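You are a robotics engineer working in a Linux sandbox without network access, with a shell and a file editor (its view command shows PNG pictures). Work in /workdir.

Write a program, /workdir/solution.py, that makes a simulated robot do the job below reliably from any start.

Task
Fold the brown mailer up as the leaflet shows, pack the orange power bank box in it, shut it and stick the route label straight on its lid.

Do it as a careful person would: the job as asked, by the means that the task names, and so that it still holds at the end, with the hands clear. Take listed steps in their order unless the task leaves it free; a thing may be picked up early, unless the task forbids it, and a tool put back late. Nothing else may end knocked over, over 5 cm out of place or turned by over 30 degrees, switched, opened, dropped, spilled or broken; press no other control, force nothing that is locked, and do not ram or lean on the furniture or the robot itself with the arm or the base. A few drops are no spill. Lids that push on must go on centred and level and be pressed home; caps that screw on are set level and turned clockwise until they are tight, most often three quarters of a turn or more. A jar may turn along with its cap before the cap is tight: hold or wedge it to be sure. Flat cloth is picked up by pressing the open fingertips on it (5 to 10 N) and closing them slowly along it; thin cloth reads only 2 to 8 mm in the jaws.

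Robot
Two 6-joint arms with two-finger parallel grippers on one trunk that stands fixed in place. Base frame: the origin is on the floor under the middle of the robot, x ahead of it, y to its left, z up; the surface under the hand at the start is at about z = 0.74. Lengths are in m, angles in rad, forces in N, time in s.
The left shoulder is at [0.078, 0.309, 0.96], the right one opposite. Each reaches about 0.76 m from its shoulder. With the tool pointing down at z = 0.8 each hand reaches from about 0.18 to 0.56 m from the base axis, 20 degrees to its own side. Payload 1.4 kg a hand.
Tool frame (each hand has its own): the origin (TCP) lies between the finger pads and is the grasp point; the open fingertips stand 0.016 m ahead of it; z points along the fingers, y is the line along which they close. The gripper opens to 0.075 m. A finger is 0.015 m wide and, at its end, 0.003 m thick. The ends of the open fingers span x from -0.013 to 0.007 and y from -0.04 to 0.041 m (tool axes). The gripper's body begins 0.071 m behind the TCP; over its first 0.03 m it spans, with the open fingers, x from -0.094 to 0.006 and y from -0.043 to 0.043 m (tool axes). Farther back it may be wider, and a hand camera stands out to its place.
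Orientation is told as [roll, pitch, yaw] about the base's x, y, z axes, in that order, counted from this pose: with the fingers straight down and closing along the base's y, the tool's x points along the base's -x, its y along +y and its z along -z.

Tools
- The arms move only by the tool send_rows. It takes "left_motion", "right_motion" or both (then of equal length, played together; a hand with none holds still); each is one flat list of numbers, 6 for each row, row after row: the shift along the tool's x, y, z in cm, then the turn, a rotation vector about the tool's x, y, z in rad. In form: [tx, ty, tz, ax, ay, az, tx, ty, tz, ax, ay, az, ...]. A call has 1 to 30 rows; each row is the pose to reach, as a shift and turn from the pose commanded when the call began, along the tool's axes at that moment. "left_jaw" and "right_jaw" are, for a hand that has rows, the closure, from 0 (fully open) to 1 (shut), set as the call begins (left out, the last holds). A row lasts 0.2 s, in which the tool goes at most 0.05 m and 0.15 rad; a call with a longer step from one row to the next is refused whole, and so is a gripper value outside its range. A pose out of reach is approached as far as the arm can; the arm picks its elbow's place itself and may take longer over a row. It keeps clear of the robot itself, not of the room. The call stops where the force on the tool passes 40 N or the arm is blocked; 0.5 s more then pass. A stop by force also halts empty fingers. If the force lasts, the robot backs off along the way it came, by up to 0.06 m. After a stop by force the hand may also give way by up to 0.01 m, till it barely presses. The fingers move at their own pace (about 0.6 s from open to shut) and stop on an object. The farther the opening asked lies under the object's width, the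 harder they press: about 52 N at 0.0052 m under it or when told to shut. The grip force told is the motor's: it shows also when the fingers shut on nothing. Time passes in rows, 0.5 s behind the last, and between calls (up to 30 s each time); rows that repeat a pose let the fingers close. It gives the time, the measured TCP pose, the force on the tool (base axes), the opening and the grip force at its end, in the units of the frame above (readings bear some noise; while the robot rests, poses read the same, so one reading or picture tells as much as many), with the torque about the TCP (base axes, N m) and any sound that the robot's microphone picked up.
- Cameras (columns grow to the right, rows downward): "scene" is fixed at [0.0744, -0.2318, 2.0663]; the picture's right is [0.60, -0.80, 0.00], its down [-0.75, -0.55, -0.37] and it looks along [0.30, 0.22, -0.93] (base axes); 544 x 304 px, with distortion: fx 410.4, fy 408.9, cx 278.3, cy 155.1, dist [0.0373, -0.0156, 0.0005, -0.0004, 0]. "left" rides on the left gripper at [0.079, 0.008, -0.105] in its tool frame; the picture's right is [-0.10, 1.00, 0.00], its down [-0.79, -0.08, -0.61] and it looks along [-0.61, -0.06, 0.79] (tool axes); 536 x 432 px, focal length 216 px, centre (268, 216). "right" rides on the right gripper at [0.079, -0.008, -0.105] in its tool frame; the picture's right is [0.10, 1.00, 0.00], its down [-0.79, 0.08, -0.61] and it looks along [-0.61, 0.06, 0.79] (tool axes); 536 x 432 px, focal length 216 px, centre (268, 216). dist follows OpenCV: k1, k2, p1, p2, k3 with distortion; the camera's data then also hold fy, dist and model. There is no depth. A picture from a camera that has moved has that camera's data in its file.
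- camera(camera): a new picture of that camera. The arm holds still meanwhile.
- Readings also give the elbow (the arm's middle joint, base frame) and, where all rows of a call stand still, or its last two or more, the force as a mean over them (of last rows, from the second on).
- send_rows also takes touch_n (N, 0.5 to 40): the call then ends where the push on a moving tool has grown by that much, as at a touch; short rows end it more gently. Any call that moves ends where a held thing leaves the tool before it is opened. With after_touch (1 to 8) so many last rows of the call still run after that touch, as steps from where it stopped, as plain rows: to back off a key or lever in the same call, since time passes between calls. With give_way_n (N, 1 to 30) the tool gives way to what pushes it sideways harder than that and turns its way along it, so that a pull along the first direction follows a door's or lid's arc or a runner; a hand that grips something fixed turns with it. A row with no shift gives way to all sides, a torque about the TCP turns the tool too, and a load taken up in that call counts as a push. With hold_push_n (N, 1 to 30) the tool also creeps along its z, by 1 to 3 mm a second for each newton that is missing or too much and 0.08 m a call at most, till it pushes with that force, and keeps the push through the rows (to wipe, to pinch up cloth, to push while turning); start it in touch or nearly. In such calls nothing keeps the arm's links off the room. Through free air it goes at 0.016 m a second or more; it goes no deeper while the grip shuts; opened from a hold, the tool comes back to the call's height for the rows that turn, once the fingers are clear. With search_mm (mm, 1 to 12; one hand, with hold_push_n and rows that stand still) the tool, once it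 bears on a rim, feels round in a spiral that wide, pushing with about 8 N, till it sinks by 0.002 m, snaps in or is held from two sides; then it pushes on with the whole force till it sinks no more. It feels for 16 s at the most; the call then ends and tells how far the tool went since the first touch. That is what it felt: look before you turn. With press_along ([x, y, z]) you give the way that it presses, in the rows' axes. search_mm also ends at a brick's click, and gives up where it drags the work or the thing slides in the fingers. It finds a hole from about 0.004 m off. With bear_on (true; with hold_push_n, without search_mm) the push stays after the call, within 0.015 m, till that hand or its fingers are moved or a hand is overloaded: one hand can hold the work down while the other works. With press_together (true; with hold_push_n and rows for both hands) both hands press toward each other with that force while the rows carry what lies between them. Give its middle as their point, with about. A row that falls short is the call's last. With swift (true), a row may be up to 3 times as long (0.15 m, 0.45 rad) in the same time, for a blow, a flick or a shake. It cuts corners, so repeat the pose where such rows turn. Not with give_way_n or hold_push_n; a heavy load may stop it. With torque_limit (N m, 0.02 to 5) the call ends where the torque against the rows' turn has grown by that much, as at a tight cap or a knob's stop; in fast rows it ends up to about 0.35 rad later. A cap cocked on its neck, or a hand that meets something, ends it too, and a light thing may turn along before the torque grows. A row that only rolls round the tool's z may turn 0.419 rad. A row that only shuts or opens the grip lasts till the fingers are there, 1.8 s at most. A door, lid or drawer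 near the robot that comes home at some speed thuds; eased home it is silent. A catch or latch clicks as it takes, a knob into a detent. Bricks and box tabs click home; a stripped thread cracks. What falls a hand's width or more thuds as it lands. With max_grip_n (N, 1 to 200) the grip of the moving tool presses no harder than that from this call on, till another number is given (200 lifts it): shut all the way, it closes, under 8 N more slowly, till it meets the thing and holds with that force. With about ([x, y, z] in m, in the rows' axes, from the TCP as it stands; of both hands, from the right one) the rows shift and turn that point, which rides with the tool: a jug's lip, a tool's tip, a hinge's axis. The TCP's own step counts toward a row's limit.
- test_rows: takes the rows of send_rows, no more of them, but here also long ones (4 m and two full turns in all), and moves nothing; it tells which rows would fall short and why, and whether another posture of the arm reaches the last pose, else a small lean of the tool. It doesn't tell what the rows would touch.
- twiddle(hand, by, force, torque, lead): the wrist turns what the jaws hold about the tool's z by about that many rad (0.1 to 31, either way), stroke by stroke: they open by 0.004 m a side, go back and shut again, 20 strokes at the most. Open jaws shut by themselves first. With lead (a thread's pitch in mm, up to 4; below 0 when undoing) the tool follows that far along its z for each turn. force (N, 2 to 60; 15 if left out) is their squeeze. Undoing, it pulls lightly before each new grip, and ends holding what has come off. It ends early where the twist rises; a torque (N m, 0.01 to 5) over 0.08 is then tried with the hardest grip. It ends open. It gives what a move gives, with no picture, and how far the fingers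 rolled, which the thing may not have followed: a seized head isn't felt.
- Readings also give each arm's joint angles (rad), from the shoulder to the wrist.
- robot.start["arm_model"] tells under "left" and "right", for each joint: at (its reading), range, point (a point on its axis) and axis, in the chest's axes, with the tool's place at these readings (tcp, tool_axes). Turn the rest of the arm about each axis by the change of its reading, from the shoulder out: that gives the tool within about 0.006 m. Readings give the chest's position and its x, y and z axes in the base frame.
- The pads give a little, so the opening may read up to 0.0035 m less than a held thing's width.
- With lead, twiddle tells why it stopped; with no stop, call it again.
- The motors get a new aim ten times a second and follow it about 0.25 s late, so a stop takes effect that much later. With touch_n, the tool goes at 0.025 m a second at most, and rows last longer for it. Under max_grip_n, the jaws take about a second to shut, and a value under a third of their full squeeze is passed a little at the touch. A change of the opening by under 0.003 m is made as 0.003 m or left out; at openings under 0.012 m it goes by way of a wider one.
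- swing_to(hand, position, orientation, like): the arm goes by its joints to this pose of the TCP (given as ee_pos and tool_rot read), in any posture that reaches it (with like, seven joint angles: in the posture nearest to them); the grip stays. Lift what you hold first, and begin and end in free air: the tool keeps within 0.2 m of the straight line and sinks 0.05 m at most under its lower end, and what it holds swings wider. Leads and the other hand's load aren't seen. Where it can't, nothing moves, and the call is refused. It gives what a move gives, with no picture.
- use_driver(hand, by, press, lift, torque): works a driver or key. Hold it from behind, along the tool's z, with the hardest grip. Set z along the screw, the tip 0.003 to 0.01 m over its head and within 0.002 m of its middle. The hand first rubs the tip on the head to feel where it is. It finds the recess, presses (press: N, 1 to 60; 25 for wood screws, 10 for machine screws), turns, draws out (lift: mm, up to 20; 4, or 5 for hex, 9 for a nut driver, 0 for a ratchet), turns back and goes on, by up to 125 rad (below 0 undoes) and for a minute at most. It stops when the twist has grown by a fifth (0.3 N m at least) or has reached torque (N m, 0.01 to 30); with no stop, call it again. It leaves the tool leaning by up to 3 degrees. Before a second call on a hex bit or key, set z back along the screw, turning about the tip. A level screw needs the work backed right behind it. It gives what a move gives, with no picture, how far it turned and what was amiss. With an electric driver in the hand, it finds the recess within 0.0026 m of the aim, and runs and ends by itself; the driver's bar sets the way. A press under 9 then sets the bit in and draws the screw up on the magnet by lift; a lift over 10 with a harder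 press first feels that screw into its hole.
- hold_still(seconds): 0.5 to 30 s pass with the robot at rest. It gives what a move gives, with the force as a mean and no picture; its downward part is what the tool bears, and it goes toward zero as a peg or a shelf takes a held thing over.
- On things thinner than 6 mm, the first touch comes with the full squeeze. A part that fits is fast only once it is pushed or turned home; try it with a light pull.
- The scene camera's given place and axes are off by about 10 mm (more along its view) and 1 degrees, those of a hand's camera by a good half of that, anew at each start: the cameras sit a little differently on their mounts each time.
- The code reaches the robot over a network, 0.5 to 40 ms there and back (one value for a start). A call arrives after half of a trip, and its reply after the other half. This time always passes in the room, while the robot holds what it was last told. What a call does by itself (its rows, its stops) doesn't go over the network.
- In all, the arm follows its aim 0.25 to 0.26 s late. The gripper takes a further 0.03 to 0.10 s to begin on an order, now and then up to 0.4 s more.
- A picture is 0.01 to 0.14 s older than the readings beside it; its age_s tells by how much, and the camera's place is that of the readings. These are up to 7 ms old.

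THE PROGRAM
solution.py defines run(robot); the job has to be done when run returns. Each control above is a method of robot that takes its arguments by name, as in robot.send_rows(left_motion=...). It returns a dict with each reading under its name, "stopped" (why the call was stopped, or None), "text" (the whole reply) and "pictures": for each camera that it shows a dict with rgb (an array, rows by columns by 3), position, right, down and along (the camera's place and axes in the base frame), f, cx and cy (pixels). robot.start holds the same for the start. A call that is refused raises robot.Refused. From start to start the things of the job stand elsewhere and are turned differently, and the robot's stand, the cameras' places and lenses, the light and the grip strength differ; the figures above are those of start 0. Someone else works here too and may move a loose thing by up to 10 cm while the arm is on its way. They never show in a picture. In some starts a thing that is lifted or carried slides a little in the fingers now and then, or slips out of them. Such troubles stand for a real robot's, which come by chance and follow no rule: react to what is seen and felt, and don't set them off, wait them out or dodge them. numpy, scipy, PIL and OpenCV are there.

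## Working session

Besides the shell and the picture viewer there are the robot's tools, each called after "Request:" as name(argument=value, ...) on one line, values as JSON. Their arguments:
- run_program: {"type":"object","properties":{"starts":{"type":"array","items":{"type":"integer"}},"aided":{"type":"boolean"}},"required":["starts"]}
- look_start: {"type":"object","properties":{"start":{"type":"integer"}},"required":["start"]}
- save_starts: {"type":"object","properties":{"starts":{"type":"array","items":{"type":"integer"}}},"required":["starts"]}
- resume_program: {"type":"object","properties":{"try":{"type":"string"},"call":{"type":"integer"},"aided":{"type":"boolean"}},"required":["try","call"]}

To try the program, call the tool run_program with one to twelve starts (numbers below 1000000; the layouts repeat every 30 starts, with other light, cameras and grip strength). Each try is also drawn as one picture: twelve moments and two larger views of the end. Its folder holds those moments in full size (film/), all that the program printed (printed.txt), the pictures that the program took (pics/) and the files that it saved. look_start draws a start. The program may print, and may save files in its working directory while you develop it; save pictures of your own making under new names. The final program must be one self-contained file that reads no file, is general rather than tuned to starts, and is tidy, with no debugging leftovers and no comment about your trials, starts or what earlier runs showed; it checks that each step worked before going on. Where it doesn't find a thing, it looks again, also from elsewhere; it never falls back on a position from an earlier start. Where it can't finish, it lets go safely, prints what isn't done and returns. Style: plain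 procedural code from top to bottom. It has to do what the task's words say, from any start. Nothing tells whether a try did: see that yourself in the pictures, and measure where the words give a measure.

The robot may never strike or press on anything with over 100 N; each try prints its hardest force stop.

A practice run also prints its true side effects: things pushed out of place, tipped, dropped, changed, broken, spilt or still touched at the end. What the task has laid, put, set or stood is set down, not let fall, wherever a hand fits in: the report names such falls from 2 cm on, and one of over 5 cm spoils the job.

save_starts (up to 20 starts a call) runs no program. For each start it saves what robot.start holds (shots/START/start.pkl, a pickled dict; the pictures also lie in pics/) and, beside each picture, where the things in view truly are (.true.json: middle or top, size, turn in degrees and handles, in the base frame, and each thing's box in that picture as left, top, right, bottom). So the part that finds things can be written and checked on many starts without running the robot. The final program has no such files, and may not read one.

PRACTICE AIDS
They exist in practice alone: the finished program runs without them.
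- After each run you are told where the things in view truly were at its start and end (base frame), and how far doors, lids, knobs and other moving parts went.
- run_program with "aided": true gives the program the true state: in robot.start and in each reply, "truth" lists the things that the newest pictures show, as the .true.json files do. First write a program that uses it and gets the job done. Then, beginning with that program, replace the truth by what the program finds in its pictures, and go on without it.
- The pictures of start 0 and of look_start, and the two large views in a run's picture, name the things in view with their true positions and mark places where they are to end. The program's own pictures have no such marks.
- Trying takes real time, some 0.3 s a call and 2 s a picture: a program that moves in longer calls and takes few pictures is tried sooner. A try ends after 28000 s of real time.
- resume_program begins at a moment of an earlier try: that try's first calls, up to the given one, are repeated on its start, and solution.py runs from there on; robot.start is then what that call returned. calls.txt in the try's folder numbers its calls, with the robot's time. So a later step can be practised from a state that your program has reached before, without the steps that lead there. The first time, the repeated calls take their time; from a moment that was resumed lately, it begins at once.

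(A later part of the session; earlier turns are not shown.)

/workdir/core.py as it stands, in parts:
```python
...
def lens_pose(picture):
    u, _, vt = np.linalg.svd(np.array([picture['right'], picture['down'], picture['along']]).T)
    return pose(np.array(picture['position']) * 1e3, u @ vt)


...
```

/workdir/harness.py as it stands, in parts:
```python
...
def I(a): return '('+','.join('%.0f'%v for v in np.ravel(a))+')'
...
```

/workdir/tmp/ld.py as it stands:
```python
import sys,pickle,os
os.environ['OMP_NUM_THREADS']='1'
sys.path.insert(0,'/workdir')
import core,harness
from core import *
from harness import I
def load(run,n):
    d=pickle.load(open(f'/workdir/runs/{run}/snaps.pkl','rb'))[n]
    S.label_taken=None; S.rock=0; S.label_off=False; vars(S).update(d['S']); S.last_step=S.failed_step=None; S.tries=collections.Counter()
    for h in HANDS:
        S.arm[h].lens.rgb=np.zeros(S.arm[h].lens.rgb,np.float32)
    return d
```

Request:
save_starts(starts=[500001,500002,500003,500004,500005,500006,500007,500008,500009,500010,90011,90012,90013,90014,90015,90016,90017,90018,90019,90020])

```text
shots/500001: start.pkl, pics/000_scene.true.json, pics/000_right.true.json, pics/000_left.true.json
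shots/500002: start.pkl, pics/000_scene.true.json, pics/000_right.true.json, pics/000_left.true.json
shots/500003: start.pkl, pics/000_scene.true.json, pics/000_right.true.json, pics/000_left.true.json
shots/500004: start.pkl, pics/000_scene.true.json, pics/000_right.true.json, pics/000_left.true.json
shots/500005: start.pkl, pics/000_scene.true.json, pics/000_right.true.json, pics/000_left.true.json
shots/500006: start.pkl, pics/000_scene.true.json, pics/000_right.true.json, pics/000_left.true.json
shots/500007: start.pkl, pics/000_scene.true.json, pics/000_right.true.json, pics/000_left.true.json
shots/500008: start.pkl, pics/000_scene.true.json, pics/000_right.true.json, pics/000_left.true.json
shots/500009: start.pkl, pics/000_scene.true.json, pics/000_right.true.json, pics/000_left.true.json
shots/500010: start.pkl, pics/000_scene.true.json, pics/000_right.true.json, pics/000_left.true.json
shots/90011: start.pkl, pics/000_scene.true.json, pics/000_right.true.json, pics/000_left.true.json
shots/90012: start.pkl, pics/000_scene.true.json, pics/000_right.true.json, pics/000_left.true.json
shots/90013: start.pkl, pics/000_scene.true.json, pics/000_right.true.json, pics/000_left.true.json
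shots/90014: start.pkl, pics/000_scene.true.json, pics/000_right.true.json, pics/000_left.true.json
shots/90015: start.pkl, pics/000_scene.true.json, pics/000_right.true.json, pics/000_left.true.json
shots/90016: start.pkl, pics/000_scene.true.json, pics/000_right.true.json, pics/000_left.true.json
shots/90017: start.pkl, pics/000_scene.true.json, pics/000_right.true.json, pics/000_left.true.json
shots/90018: start.pkl, pics/000_scene.true.json, pics/000_right.true.json, pics/000_left.true.json
shots/90019: start.pkl, pics/000_scene.true.json, pics/000_right.true.json, pics/000_left.true.json
shots/90020: start.pkl, pics/000_scene.true.json, pics/000_right.true.json, pics/000_left.true.json
```

```bash
cd /workdir && python - <<'E'
import sys,glob; sys.path.insert(0,'/workdir/tmp')
from ld import *
C={}
for f in glob.glob('/workdir/shots/*/start.pkl'):
    n=int(f.split('/')[-2])
    if n<30: continue
    p=pickle.load(open(f,'rb'))['pictures']['scene']; C[n]=(lens_pose(p),p['f'])
odd=[n for n,(T,f) in sorted(C.items()) if T[2,3]<1700 or abs(T[1,3])>480 or not -30<T[0,3]<420]
print(len(C),len(odd)); print(' | '.join(f'{n}({n%30}):{I(C[n][0][:3,3])}f{C[n][1]:.0f}' for n in odd))
E
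```

```text
80 11
100(10):(-3,-271,1696)f410 | 103(13):(357,557,1495)f374 | 108(18):(-143,482,1478)f402 | 163(13):(360,626,1596)f395 | 168(18):(310,-680,1503)f348 | 186(6):(92,593,1462)f335 | 90014(14):(-44,148,2061)f410 | 90019(19):(18,608,1638)f272 | 500001(21):(211,588,1662)f265 | 500004(24):(126,829,1780)f410 | 500009(29):(109,-707,1362)f410
```

```bash
cd /workdir && wc -l src/*.py
```

```text
   217 src/a_geometry.py
   184 src/b_arm.py
   372 src/c_motion.py
   354 src/d_vision.py
    95 src/e_room.py
   155 src/f_calibrate.py
   228 src/g_observe.py
   257 src/h_carry.py
   163 src/i_walls.py
   292 src/j_sides.py
   103 src/k_bank.py
   249 src/l_lid.py
   151 src/m_label.py
    66 src/n_run.py
  2886 total
```

```bash
cd /workdir && cat src/c_motion.py
```

```text
# ---------------------------------------------------------------- moving

def way(p, R, tip=TIP, push=(0, 0, 0)):
    """A waypoint: the tool's point `tip` lies at p, its axes are R, and it bears on things with `push`."""
    return SimpleNamespace(p=np.array(p, float), R=R, tip=np.array(tip, float), push=np.array(push, float))


def placed(frame, ways):
    """Waypoints given in a frame, in the base frame."""
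    R = frame[..., :3, :3]
    return [way(frame[..., :3, 3] + rotated(R, w.p), R @ w.R, w.tip, rotated(R, w.push)) for w in ways]


def shifted(w, by=0, back=0):
    """A waypoint without its push, shifted, and drawn back along the fingers."""
    return way(w.p + by - back * w.R[..., 2], w.R, w.tip)


def way_now(hand):
    T = forward(hand, S.arm[hand].q)
    return way(apply(T, TIP), T[:3, :3])


def pose_of(w):
    return pose(w.p - rotated(w.R, w.tip), w.R)


def take_readings(reply):
    for hand in HANDS:
        arm = S.arm[hand]
        R = Rotation.from_euler('xyz', reply[hand + '_tool_rot']).as_matrix() @ DOWN
        arm.read = motor_angles(hand, pose(np.array(reply[hand + '_ee_pos']) * 1e3, R))
        if not np.abs(arm.read - np.array(reply[hand + '_joint angles'])[JOINTS]).max() < 0.004:
            arm.read = np.array(reply[hand + '_joint angles'])[JOINTS]
        arm.gap, arm.squeeze = reply[hand + '_finger_gap'] * 1e3, reply[hand + '_finger_force']
    S.clicks += 'click' in reply['text']


def restart_from_readings(hand, command=None):
    """Plan on from where the arm is; `command` is the pose that it was last told, if not that same one."""
    arm = S.arm[hand]
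    arm.command = told_pose(hand, arm.read) if command is None else command
    arm.aim, arm.lead = arm.read, np.nan_to_num(motor_angles(hand, arm.command) - arm.read)
    arm.q, arm.push, arm.extra = arm.read + misreading(hand, arm.read), np.zeros(3), 0


def where_it_fell_short(hand, poses, text):
    """The command that a call left a hand with, when one of its rows could not be finished."""
    row = int(re.search(r'out of reach.*?row (\d+)', text)[1])
    short = re.search(hand + r' hand out of reach.*?short by ([\d.]+) m and ([\d.]+) rad', text)
    step = difference(poses[row - 1], poses[row])
    lacking = 1e3 * float(short[1]) + 300 * float(short[2]) if short else 0
    return nudged(poses[row], step * min(1, lacking / (np.linalg.norm(step[:3]) + 300 * np.linalg.norm(step[3:]) + 0.1)))


def note_mishap(hand):
    S.arm[hand].mishaps = np.vstack([S.arm[hand].mishaps, S.arm[hand].read])


def send(aims, jaws=None, **options):
    """Run the motors through lists of aims, leading each joint by the lag that its friction causes."""
    poses, sources = {hand: [S.arm[hand].command] for hand in aims}, []
    for k in range(len(next(iter(aims.values())))):
        steps = {}
        for hand in aims:
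            arm, change = S.arm[hand], aims[hand][k] - S.arm[hand].aim
            arm.aim = aims[hand][k]
            lead = trailing(hand, arm.aim, change) + np.sign(change) * BACKLASH
            arm.lead = np.where(np.abs(change) > 3e-4, lead, arm.lead)
            steps[hand] = difference(told_pose(hand, np.clip(arm.aim + arm.lead, LOW, HIGH)), poses[hand][-1])
        rows = 1 + int(max(max(np.linalg.norm(d[:3]) / 48, np.linalg.norm(d[3:]) / 0.145) for d in steps.values()))
        sources += [k] * rows
        for hand, step in steps.items():
            poses[hand] += [nudged(poses[hand][-1], step * (i + 1) / rows) for i in range(rows)]
    for first in range(0, len(sources), 30):
        call = dict(options)
        for hand in aims:
            batch = inverse(S.arm[hand].command) @ np.array(poses[hand][1:][first:first + 30])
            S.arm[hand].command = poses[hand][1:][first:first + 30][-1]
            call[hand + '_motion'] = np.c_[batch[:, :3, 3] / 10, to_rotvec(batch[:, :3, :3])].ravel().tolist()
            if hand in (jaws or {}):
                call[hand + '_jaw'] = float(1 - jaws[hand] / OPEN)
        try:
            reply = S.robot.send_rows(**call)
        except S.robot.Refused as reason:
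            for hand in aims:
                restart_from_readings(hand, poses[hand][first])
            raise Failed(reason)
        take_readings(reply)
        for hand in aims:
            if re.search(f'{hand} hand(.: the force|.: the arm| out of reach)', reply['text']):
                note_mishap(hand)
        if reply['stopped']:
            for hand in HANDS:
                S.arm[hand].command, S.arm[hand].lost = told_pose(hand, S.arm[hand].read), True
            cut = re.search(r'row (\d+).*held thing left', reply['stopped'])
            if cut and not any(S.arm[hand].busy and f'({hand} hand)' in reply['stopped'] for hand in HANDS):
                for hand in HANDS:
                    if hand not in aims and S.arm[hand].busy:
                        send({hand: [S.arm[hand].aim]})
                return send({hand: aims[hand][sources[first + int(cut[1]) - 1]:] for hand in aims}, jaws, **options)
            for hand in HANDS:
                restart_from_readings(hand)
            raise Failed(reply['stopped'])
        if 'out of reach' in reply['text']:
            reached = {hand: where_it_fell_short(hand, poses[hand][first:], reply['text']) for hand in aims}
            lacking = max(np.linalg.norm(difference(T, S.arm[hand].command) / spreads(2, 1)) for hand, T in reached.items())
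            for hand in aims:
                if lacking > 1:
                    restart_from_readings(hand)
                S.arm[hand].command, S.arm[hand].lost = reached[hand], True
            if lacking > 1:
                raise Failed('the arm fell short of a pose')


def motor_aims(hand, q, tip=TIP, push=(0, 0, 0)):
    """What the motors must read for the arm to take postures and push there, short of counting as blocked."""
    T, axes, points = chain(hand, q)
    torques = load_torques(axes, points, apply(T, tip), push)
    torques = torques / np.maximum(1, np.abs(torques / STIFFNESS).max(-1, keepdims=True) / 0.14)
    return q - misreading(hand, q) + torques * (1 / STIFFNESS + SAG)


def move(ways, speed=100, jaws=None, insist=False, **options):
    """Move one or both hands in straight lines through lists of waypoints; speed is in mm a second.

    With `insist`, the hands go on making up for what drive() has found them to lack.
    """
    for hand in ways:
        S.arm[hand].extra = S.arm[hand].extra * insist
    aims = {hand: [] for hand in ways}
    state = {hand: (S.arm[hand].q, S.arm[hand].push) for hand in ways}
    for i in range(max(map(len, ways.values()))):
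        legs, rows = {}, 1
        for hand in ways:
            w, (q, push) = ways[hand][min(i, len(ways[hand]) - 1)], state[hand]
            begin = forward(hand, q) @ pose(w.tip)
            step = difference(pose(w.p, w.R), begin)
            legs[hand] = (w, begin, step, push)
            rows = max(rows, np.linalg.norm(step[:3]) / (0.2 * speed), np.linalg.norm(step[3:]) / 0.08,
                       np.linalg.norm(w.push - push) / 4)
        shares = np.linspace(0, 1, int(np.ceil(rows - 1e-3)) + 1)[1:]
        for hand, (w, begin, step, push) in legs.items():
            q = posture(hand, np.array([nudged(begin, step * t) for t in shares]) @ pose(-w.tip))
            if joint_margin(q).min() < -0.03:
                raise Failed(f'the {hand} hand cannot reach {np.round(w.p)}')
            aims[hand] += list(motor_aims(hand, q, w.tip, push + (w.push - push) * shares[:, None]) + S.arm[hand].extra)
            state[hand] = (q[-1], w.push)
    for hand in ways:
        S.arm[hand].q, S.arm[hand].push = state[hand]
    send(aims, jaws, **options)


def drive(ways, most=20, speed=60):
    """Go through waypoints against a springy load, making up after each for what an arm lacks, by `most` mm at most."""
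    for step in zip(*ways.values()):
        move({hand: [w] for hand, w in zip(ways, step)}, speed, insist=True)
        for hand, w in zip(ways, step):
            arm = S.arm[hand]
            extra = arm.extra + 0.8 * (arm.q - posture(hand, tool_pose(hand)))
            arm.extra = extra * min(1, most / max(np.linalg.norm(apply(forward(hand, arm.q + extra), w.tip) - w.p), 1))


def check_arrival(hand, most):
    if np.linalg.norm(apply(tool_pose(hand), TIP) - way_now(hand).p) > most:
        note_mishap(hand)
        raise Failed(f'the {hand} hand is held up on its way')


def bear_down(hand, ways, speed):
    """Go through waypoints that end in a push. Friction counts toward the force limit, so after a stop push less."""
    try:
        move({hand: ways}, speed)
    except Failed:
        move({hand: [way(ways[-1].p, ways[-1].R, ways[-1].tip, ways[-1].push / 2)]}, speed)
    check_arrival(hand, 20)


def set_jaws(hand, gap, force=None):
    options = {} if force is None else {'max_grip_n': force}
    send({hand: [S.arm[hand].aim]}, {hand: gap}, **options)


def wait(seconds):
    take_readings(S.robot.hold_still(seconds=seconds))


def settle(hand):
    """In free air, take out what the arm still lacks to its aim."""
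    arm = S.arm[hand]
    for _ in range(2):
        lacking = arm.aim - arm.read
        if np.linalg.norm(apply(forward(hand, arm.aim), TIP) - apply(forward(hand, arm.read), TIP)) < 1.5:
            return
        lag, rest = arm.lead + lacking, trailing(hand, arm.aim, 0)
        friction = trailing(hand, arm.aim, 1) - rest
        turned_back = rest + np.sign(lacking) * np.clip(np.abs(lag - rest), 0.75 * friction, 1.25 * friction)
        arm.lead = np.where(lacking * (arm.lead - rest) > 0, lag, np.where(np.abs(lacking) > 0.003, turned_back, arm.lead))
        send({hand: [arm.aim]})


def clearance(hand, q, gap, blocks):
    """How far postures keep from the table, the trunk, the other arm and the blocks."""
    own = stance(hand, q, q - misreading(hand, q), gap)
    return np.minimum.reduce([gap_to_table(own[0]), gap_to_blocks(own[0], blocks), gap_to_body(own),
                              gap_between(own, stance_now(OTHER[hand]))])


def joint_path(hand, corners, per_row=1):
    """Postures along straight lines in joint space, so many to a row."""
    path = []
    for a, b in zip(corners, corners[1:]):
        probe = forward(hand, np.linspace(a, b, 9))
        length = np.linalg.norm(np.diff(probe[:, :3, 3], axis=0), axis=1).sum()
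        rows = int(max(length / 38, np.linalg.norm(b - a) / 0.13)) + 1
        path += list(np.linspace(a, b, rows * per_row + 1)[1:])


def stopovers(hand, begin, goal, count):
    """Random postures above and behind those on the direct way between two."""
    random = np.random.default_rng(S.failures)
    T = forward(hand, begin + (goal - begin) * np.clip(random.uniform(-1, 2, (count, 1)), 0, 1))
    fingers, spread = T[:, :3, 2], random.uniform(0.1, 1, (count, 1))
    shift = spread * (Z * random.uniform(0, 300, (count, 1)) + random.normal(0, 50, (count, 3)))
    tilt = spread * (np.cross(Z, fingers) * random.random((count, 1)) + random.normal(0, 0.25, (count, 3)))
    places = T[:, :3, 3] + shift - fingers * random.uniform(0, 90, (count, 1))
    q = posture(hand, pose(places, from_rotvec(tilt) @ T[:, :3, :3]))
    return q[joint_margin(q) > 0.05]


def free_path(hand, goal, gap, blocks):
    """A short path in joint space that keeps 25 mm clear, or near its two ends as far as they do."""
    ends = np.array([S.arm[hand].q, goal])
    room, places = clearance(hand, ends, gap, blocks), forward(hand, ends)[:, :3, 3]

    def is_free(q, gain):
        away = np.linalg.norm(forward(hand, q)[:, None, :3, 3] - places, axis=-1)
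        return clearance(hand, q, gap, blocks) >= np.minimum(25, (room - 2 + gain * away).min(1))

    for count, gain in ((100, 0.1), (200, 0.03), (400, 0)):
        nodes = stopovers(hand, *ends, count)
        nodes = np.vstack([ends, nodes[is_free(nodes, 2 * gain)]])
        cost = np.linalg.norm(nodes[:, None] - nodes, axis=-1) ** 1.2 + 0.4
        checked = set()
        for _ in range(400):
            lengths, toward = dijkstra(cost, indices=1, return_predecessors=True)
            if lengths[0] > 100:
                break
            route = [0]
            while route[-1] != 1:
                route.append(toward[route[-1]])
            for leg in set(zip(route, route[1:])) - checked:
                if is_free(joint_path(hand, nodes[list(leg)], 3), gain).all():
                    checked.add(leg)
                else:
                    cost[leg] = cost[leg[::-1]] = 1e3
            if checked >= set(zip(route, route[1:])):
                return joint_path(hand, nodes[route])
    raise Failed(f'the {hand} hand has no free way')


def travel(hand, goal, gap=None):
    """Bring a hand through free air to a posture, and its jaws to an opening."""
    arm = S.arm[hand]
    if arm.busy and not len(arm.load):
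        raise Failed(f'the {hand} hand has not let go')
    if joint_margin(goal) < -0.03:
        raise Failed(f'the {hand} hand cannot reach its goal')
    path = free_path(hand, goal, max(arm.gap, gap or 0), obstacles() + blocks_of(S.mailer))
    arm.q, arm.push, arm.extra = goal, np.zeros(3), 0
    send({hand: list(motor_aims(hand, np.vstack([path, goal])))}, None if gap is None else {hand: gap})
    if arm.lost:
        command_anew(hand)


def command_anew(hand):
    """After a call that was cut short, make sure of the commanded pose again by naming one."""
    T = told_pose(hand, S.arm[hand].aim)
    try:
        take_readings(S.robot.swing_to(hand=hand, position=(T[:3, 3] / 1e3).tolist(),
                                       orientation=Rotation.from_matrix(T[:3, :3] @ DOWN).as_euler('xyz').tolist(),
                                       like=np.insert(S.arm[hand].aim, 2, 0).tolist()))
    except S.robot.Refused:
        return
    restart_from_readings(hand, T)
    S.arm[hand].lost = False


def parking(hand):
    return posture(hand, pose([200, -500 * SIDE[hand], 990], pointing(-Z, [-1, SIDE[hand] * 0.6, 0])))


def park(hand, gap=None):
    if np.abs(S.arm[hand].q - parking(hand)).max() > 0.15:
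        travel(hand, parking(hand), gap)


def obstacles():
    return list(S.things.values())


# ---------------------------------------------------------------- planning

def ease(hand, ways, gap=0, blocks=(), other=None, at=None):
    """The room that a hand has along waypoints: in its joints, and to the trunk, things, blocks and the other arm.

    The fingertips may touch the table and the blocks, and the hand may come close to the thing that it is `at`.
    Postures in which the arm has been stopped before count as cramped.
    Waypoints may hold many variants; each gets its own number.
    """
    q = posture(hand, np.array(np.broadcast_arrays(*map(pose_of, ways))).reshape(len(ways), -1, 4, 4))
    aims = motor_aims(hand, q, TIP, np.array(np.broadcast_arrays(*[w.push for w in ways])).reshape(len(ways), -1, 3))
    balls, _ = own = stance(hand, q, aims, gap)
    body = (balls[0][..., 6:, :], balls[1][6:])
    rooms = [150 * joint_margin(q), 150 * joint_margin(aims), 50 * (q[..., 2] - 0.55), gap_to_body(own),
             gap_to_table(body) + 8, gap_to_blocks(body, blocks) + 8]
    mishaps = np.exp(-((q[..., None, :] - S.arm[hand].mishaps) ** 2).sum(-1) / 0.3 ** 2).sum(-1)
    rooms.append(np.maximum(40 - 22 * mishaps, -2))
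    rooms += [gap_to_blocks(balls, [block]) + (12 if name == at else -5) for name, block in S.things.items()]
    if other:
        rooms.append(gap_between(own, other))
    room = np.nan_to_num(np.min(np.broadcast_arrays(*rooms), 0), nan=-150)
    return room.min(0) - 2 * np.log(np.exp((room.min(0) - room) / 10).mean(0))


def stance_at(hand, ways, gap):
    """A stance that covers an arm at each of some waypoints, before it pushes there and while it does."""
    q = posture(hand, np.array([pose_of(w) for w in ways]))
    pushing = [motor_aims(hand, at, w.tip, w.push) for at, w in zip(q, ways) if w.push.any()]
    return as_one(stance(hand, q, np.vstack([motor_aims(hand, q)] + pushing), gap))


def search(rooms, rounds=10, **options):
    """Pick the options that leave the most room. Each is a list of values, or a tuple: least, most liked and most.

    rooms(**options) gets a column of values for each option, and gives some rooms for each row; the least counts.
    """
    random = np.random.default_rng(S.failures)
    smooth = np.array([isinstance(option, tuple) for option in options.values()])
    liked = np.array([(o[1] - o[0]) / (o[2] - o[0]) if isinstance(o, tuple) else 0 for o in options.values()])

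    def values(shares):
        return {name: mix(o[0], o[2], share) if isinstance(o, tuple) else np.array(o)[(share * len(o)).astype(int)]
                for (name, o), share in zip(options.items(), shares)}

    fresh, pool = random.random((120, len(options))), np.zeros((0, len(options) + 2))
    fresh[:16, smooth] = liked[smooth]
    for _ in range(rounds):
        room = np.min(np.broadcast_arrays(*rooms(**values(fresh.T[..., None])), fresh[:, 0] + 25), 0)
        merit = np.minimum(room, 25) - 6 * np.abs(fresh - liked)[:, smooth].sum(1)
        pool = np.vstack([pool, np.c_[merit, room, fresh]])
        pool = pool[np.argsort(-pool[:, 0])[:14]]
        if pool[0, 0] > 24:
            break
        a, b, c = pool[random.integers([[6], [14], [14]], size=(3, 40)), 2:]
        fresh = np.where(smooth, np.clip(a + 0.6 * (b - c) + random.normal(0, 0.04, a.shape), 0, 1), a)
    return SimpleNamespace(room=pool[0, 1], merit=pool[0, 0], options=values(pool[0, 2:]))


def best_hand(planner, m):
    """The hand for which planner(m, hand) gives the better plan, and that plan."""
    return max(((hand, planner(m, hand)) for hand in HANDS), key=lambda choice: choice[1].merit)


def agreed(plan):
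    """A plan's options, if it leaves enough room."""
    if plan.room < -6:
        raise Failed('there is no room for the hand')
    return plan.options
```

```bash
cd /workdir && cat src/g_observe.py
```

```text
# ---------------------------------------------------------------- looking round

def looks_at(hand, target, near, far, lowest, highest=85):
    """Random postures, well clear of everything, in which the hand's camera looks at a point from between two distances."""
    random, n = np.random.default_rng(2), 2500
    bearing, rise = random.uniform(0, 360, (n, 1)), random.uniform(lowest, highest, (n, 1))
    out = cos(rise) * (cos(bearing) * X + sin(bearing) * Y) + sin(rise) * Z
    lens = pointing(random.normal(0, 0.1, (n, 3)) - out, X + 0.01 * Y, random.uniform(0, 360, (n, 1))) @ turn(X, -15)
    q = posture(hand, pose(target + out * random.uniform(near, far, (n, 1)), lens) @ inverse(S.arm[hand].mount))
    q = q[(joint_margin(q) > 0.1) & (q[:, 2] > 0.6)]
    return q[clearance(hand, q, OPEN, obstacles() + blocks_of(S.mailer)) > 32]


def park_free_hands():
    for hand in HANDS:
        if not S.arm[hand].busy:
            park(hand)


def find(finder, what):
    """Find a thing in the scene picture; failing that with the free hands parked, and then from their cameras."""
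    free = [hand for hand in HANDS if not S.arm[hand].busy]
    for camera in ['scene', 'scene'] + 2 * free:
        if camera != 'scene':
            postures = looks_at(camera, np.array([450, -180 * SIDE[camera], TABLE]), 380, 480, 55)
            travel(camera, postures[np.random.default_rng().integers(len(postures))])
        found = finder(look(camera))
        if found is not None:
            return found
        park_free_hands()
    raise Failed(f'{what} is not to be seen')


def survey():
    """Find everything on the table."""
    for hand in HANDS:
        park(hand, OPEN)
    S.table = find(find_table, 'the table')
    S.edges = GRID[S.table].min(0)[:2], GRID[S.table].max(0)[:2]
    S.things['leaflet'] = (find(find_leaflet, 'the leaflet') @ LEAFLET_AT, LEAFLET)
    S.things['feeder'] = (find(find_feeder, 'the label feeder') @ FEEDER_AT, FEEDER)
    S.mailer = mailer(find(find_blank, 'the mailer'), FLAT)
    S.things['bank'] = (find(find_bank, 'the power bank box'), BANK)


def hidden(eye, points, balls):
    rays = points - eye
    shares = np.clip((balls[0] - eye) @ rays.T / (rays ** 2).sum(1), 0, 1)
    return (np.linalg.norm(eye + shares[..., None] * rays - balls[0][:, None], axis=-1) < balls[1][:, None]).any(0)


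def doubt_left(hand, q, m, spread):
    """How unsure the mailer's pose and creases would still be after a picture from a posture."""
    view, own = view_from(hand, forward(hand, q)), arm_balls(hand, q, S.arm[hand].gap)
    eye, edges = view.T[:3, 3], visible_edges(view, m, slice(None, None, 2))
    seen = ~hidden(eye, edges.points, (own[0][:18], own[1][:18] + 3)) & ~hidden(eye, edges.points, balls_now(OTHER[hand]))
    backed = edges.clear & table_behind(eye, edges.points - eye)
    camera, rates = edge_rates(view, edges, m)
    J = np.c_[rates, camera]
    information = (J.T * seen * np.where(backed, 1, 0.04)) @ J + np.diag(np.r_[spread, spreads(1.3, 0.3)] ** -2.0)
    return np.sqrt(np.diag(np.linalg.inv(information)))[:len(spread)]


def take_best_view(hands, m, doubts, highest=85):
    """Bring one of some hands to where its camera tells most about the creases that are in doubt."""
    spread, names = mailer_spread(2.5, 1, doubts), [name for name in doubts if doubts[name] > 4]
    target = np.mean([(m.poses[name] @ MIDDLE[name])[:3, 3] for name in names], 0)
    wanted = [5 + NAMES.index(name) for name in names]

    def cost(choice):
        hand, q = choice
        return np.log(1 + doubt_left(hand, q, m, spread)[wanted] ** 2).mean() + 0.12 * np.linalg.norm(q - S.arm[hand].q)

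    choices = [(hand, q) for hand in hands if not S.arm[hand].busy
               for q in looks_at(hand, target, 170, 330, 12, highest)[:70 // len(hands)]]
    for hand, q in sorted(choices, key=cost)[:3]:
        try:
            return travel(hand, q)
        except Failed:
            continue


def shows_mailer(hand):
    view = view_from(hand, tool_pose(hand))
    return visible_edges(view, S.mailer, slice(None, None, 2)).clear.sum() > 25 and pixel_size(view, S.mailer.box) < 2


def best_fit(views, m, shift, doubts, guesses):
    spread = mailer_spread(shift, shift / 2.5, doubts)
    fits = [track_mailer(views, folded(m, guess | S.fixed), spread) for guess in ({}, *guesses)]
    if 4 < m.folds['back'] < 33:
        spread = np.maximum(spread, np.r_[spreads([0, 0, 4], [3, 3, 0]), mailer_spread(0, 0, {'back': 4})[6:]])
        fits.append(track_mailer(views, rocked(m, S.rock if S.rock > 3 else m.folds['back']), spread))
    return max(fits, key=lambda fit: fit.score)


def observe(folds=None, shift=2.5, eyes=(), guesses=()):
    """Find the mailer anew. `folds` gives the expected angle and its doubt for creases that have changed.

    One of the hands in `eyes` first goes to where it sees those creases best. `guesses` are other likely angles.
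    """
    folds = {name: (angle, 3) for name, angle in S.mailer.folds.items() if abs(angle) > 3} | (folds or {})
    m = S.mailer = folded(S.mailer, {name: angle for name, (angle, _) in folds.items()} | S.fixed)
    doubts = {name: doubt for name, (_, doubt) in folds.items() if name not in S.fixed}
    for widen in (1, 2, 3):
        if eyes and widen == 3:
            park_free_hands()
        if eyes and widen != 2 and max(doubts.values(), default=0) > 4:
            take_best_view(eyes, m, doubts)
        views = [look('scene')] + [look(hand) for hand in HANDS if shows_mailer(hand)]
        if widen > 1:
            m = moved(m, search_mailer(views[0], m, [(130, 10, 42, 6), (8, 2, 6, 2)])[0])
            doubts |= {name: max(doubts.get(name, 0), 7) for name in ('lid', 'tuck') if name not in S.fixed}
        fit = best_fit(views, m, shift, {name: doubt * widen for name, doubt in doubts.items()}, guesses)
        if fit.count > 60 and fit.misfit < 0.03 * widen:
            S.mailer, S.rock = folded(levelled(fit.mailer), S.fixed), -np.degrees(fit.mailer.box[2, 1])
            return
    raise Failed('the mailer does not look as expected')


def sprung(folds):
    """Roughly where creases spring back to from some angles."""
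    return {name: 0.6 * angle for name, angle in folds.items()}


def make_room(hand, ways):
    """Park the other hand, if it is free and in the way."""
    other = OTHER[hand]
    if not S.arm[other].busy and gap_between(stance_at(hand, ways, OPEN), stance_now(other)) < 32:
        park(other)


def reach(hand, ways, gap):
    """Travel to the first of some waypoints."""
    make_room(hand, ways)
    travel(hand, posture(hand, pose_of(ways[0])), gap)
    return ways


def approach(hand, ways_for, gap):
    """Travel to the first of the waypoints that ways_for(mailer) gives, look again from there, and give them anew."""
    before = reach(hand, ways_for(S.mailer), gap)
    observe()
    ways = ways_for(S.mailer)
    if np.linalg.norm(ways[0].p - before[0].p) > 20:
        raise Failed('the mailer was moved')
    return ways


def grasp(hand, force, least, most):
    """Shut the jaws, and check by their opening that they hold what they should."""
    set_jaws(hand, 0, force)
    wait(0.5)
    if not least < S.arm[hand].gap < most:
        raise Failed(f'the {hand} hand got no proper grip')
    S.arm[hand].busy = True


def let_go(hand, gap=30, back=50):
    if S.arm[hand].push.any():
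        move({hand: [shifted(way_now(hand))]})
    set_jaws(hand, gap, 200)
    S.arm[hand].busy, S.arm[hand].load = False, NO_LOAD
    move({hand: [shifted(way_now(hand), back=back)]}, 80)


def back_off(hand):
    """Let go of what a hand holds, and draw it back. The power bank box is set down first; the label is kept."""
    arm, blocks = S.arm[hand], obstacles() + blocks_of(S.mailer)
    if hand == 'right' and S.label_taken:
        return
    if len(arm.load) and 44 < arm.gap < 54:
        put_bank_back(hand)
    move({hand: [shifted(way_now(hand))]})
    set_jaws(hand, min(OPEN, arm.gap + 20) * (arm.gap > 1), 200)
    arm.busy, arm.load = False, NO_LOAD
    if clearance(hand, arm.q, arm.gap, blocks) < 25:
        retreats = [shifted(way_now(hand), up * Z - SIDE[hand] * out * Y, back) for up, out, back in
                    ((12, 0, 45), (45, 0, 15), (10, 40, 25), (50, 0, 0), (5, 50, 0), (20, 0, 15))]
        q = posture(hand, np.array([pose_of(w) for w in retreats]))
        own = stance(hand, q, motor_aims(hand, q), arm.gap)
        rooms = np.minimum.reduce([300 * joint_margin(q), gap_to_body(own), gap_between(own, stance_now(OTHER[hand]))])
        retreat = [retreats[np.argmax(np.nan_to_num(rooms, nan=-300).clip(max=4))]]
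        if gap_to_blocks(balls_now(OTHER[hand]), blocks) > 15:
            make_room(hand, retreat)
        move({hand: retreat}, 60)


def with_both_hands(action):
    """Do something with each hand; one that cannot tries again after the other."""
    waiting = sorted(HANDS, key=lambda hand: S.arm[hand].busy)
    for _ in range(4):
        if waiting:
            try:
                action(waiting[0])
                del waiting[0]
            except Failed as reason:
                print(f'{action.__name__} went wrong: {reason}')
                waiting.reverse()


def attempt(step, *arguments):
    """Run one step; if it goes wrong, back off and see how things stand.

    A step notes in S.unsure the creases that it has begun to work on, with the angles that they are to take.
    """
    S.last_step, S.failed_step, S.unsure = step, None, {}
    S.tries[step] += 1
    try:
        step(*arguments)
    except Failed as reason:
        print(f'{step.__name__} went wrong: {reason}')
        S.failed_step, S.failures = step, S.failures + 1
        with_both_hands(back_off)
        take_stock()
        with_both_hands(park)
        take_stock()


def take_stock():
    folds = {name: (S.mailer.folds[name], 6) for name in ('front', 'back', 'lid', 'tuck')}
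    folds |= {name: (angle, 16) for name, angle in S.unsure.items()}
    try:
        observe(folds, 10, HANDS, [S.mailer.folds, sprung(S.unsure)])
    except Failed as reason:
        print(reason)
    if 'bank' not in S.things and not S.packed:
        S.things['bank'] = (find(find_bank, 'the power bank box'), BANK)
```

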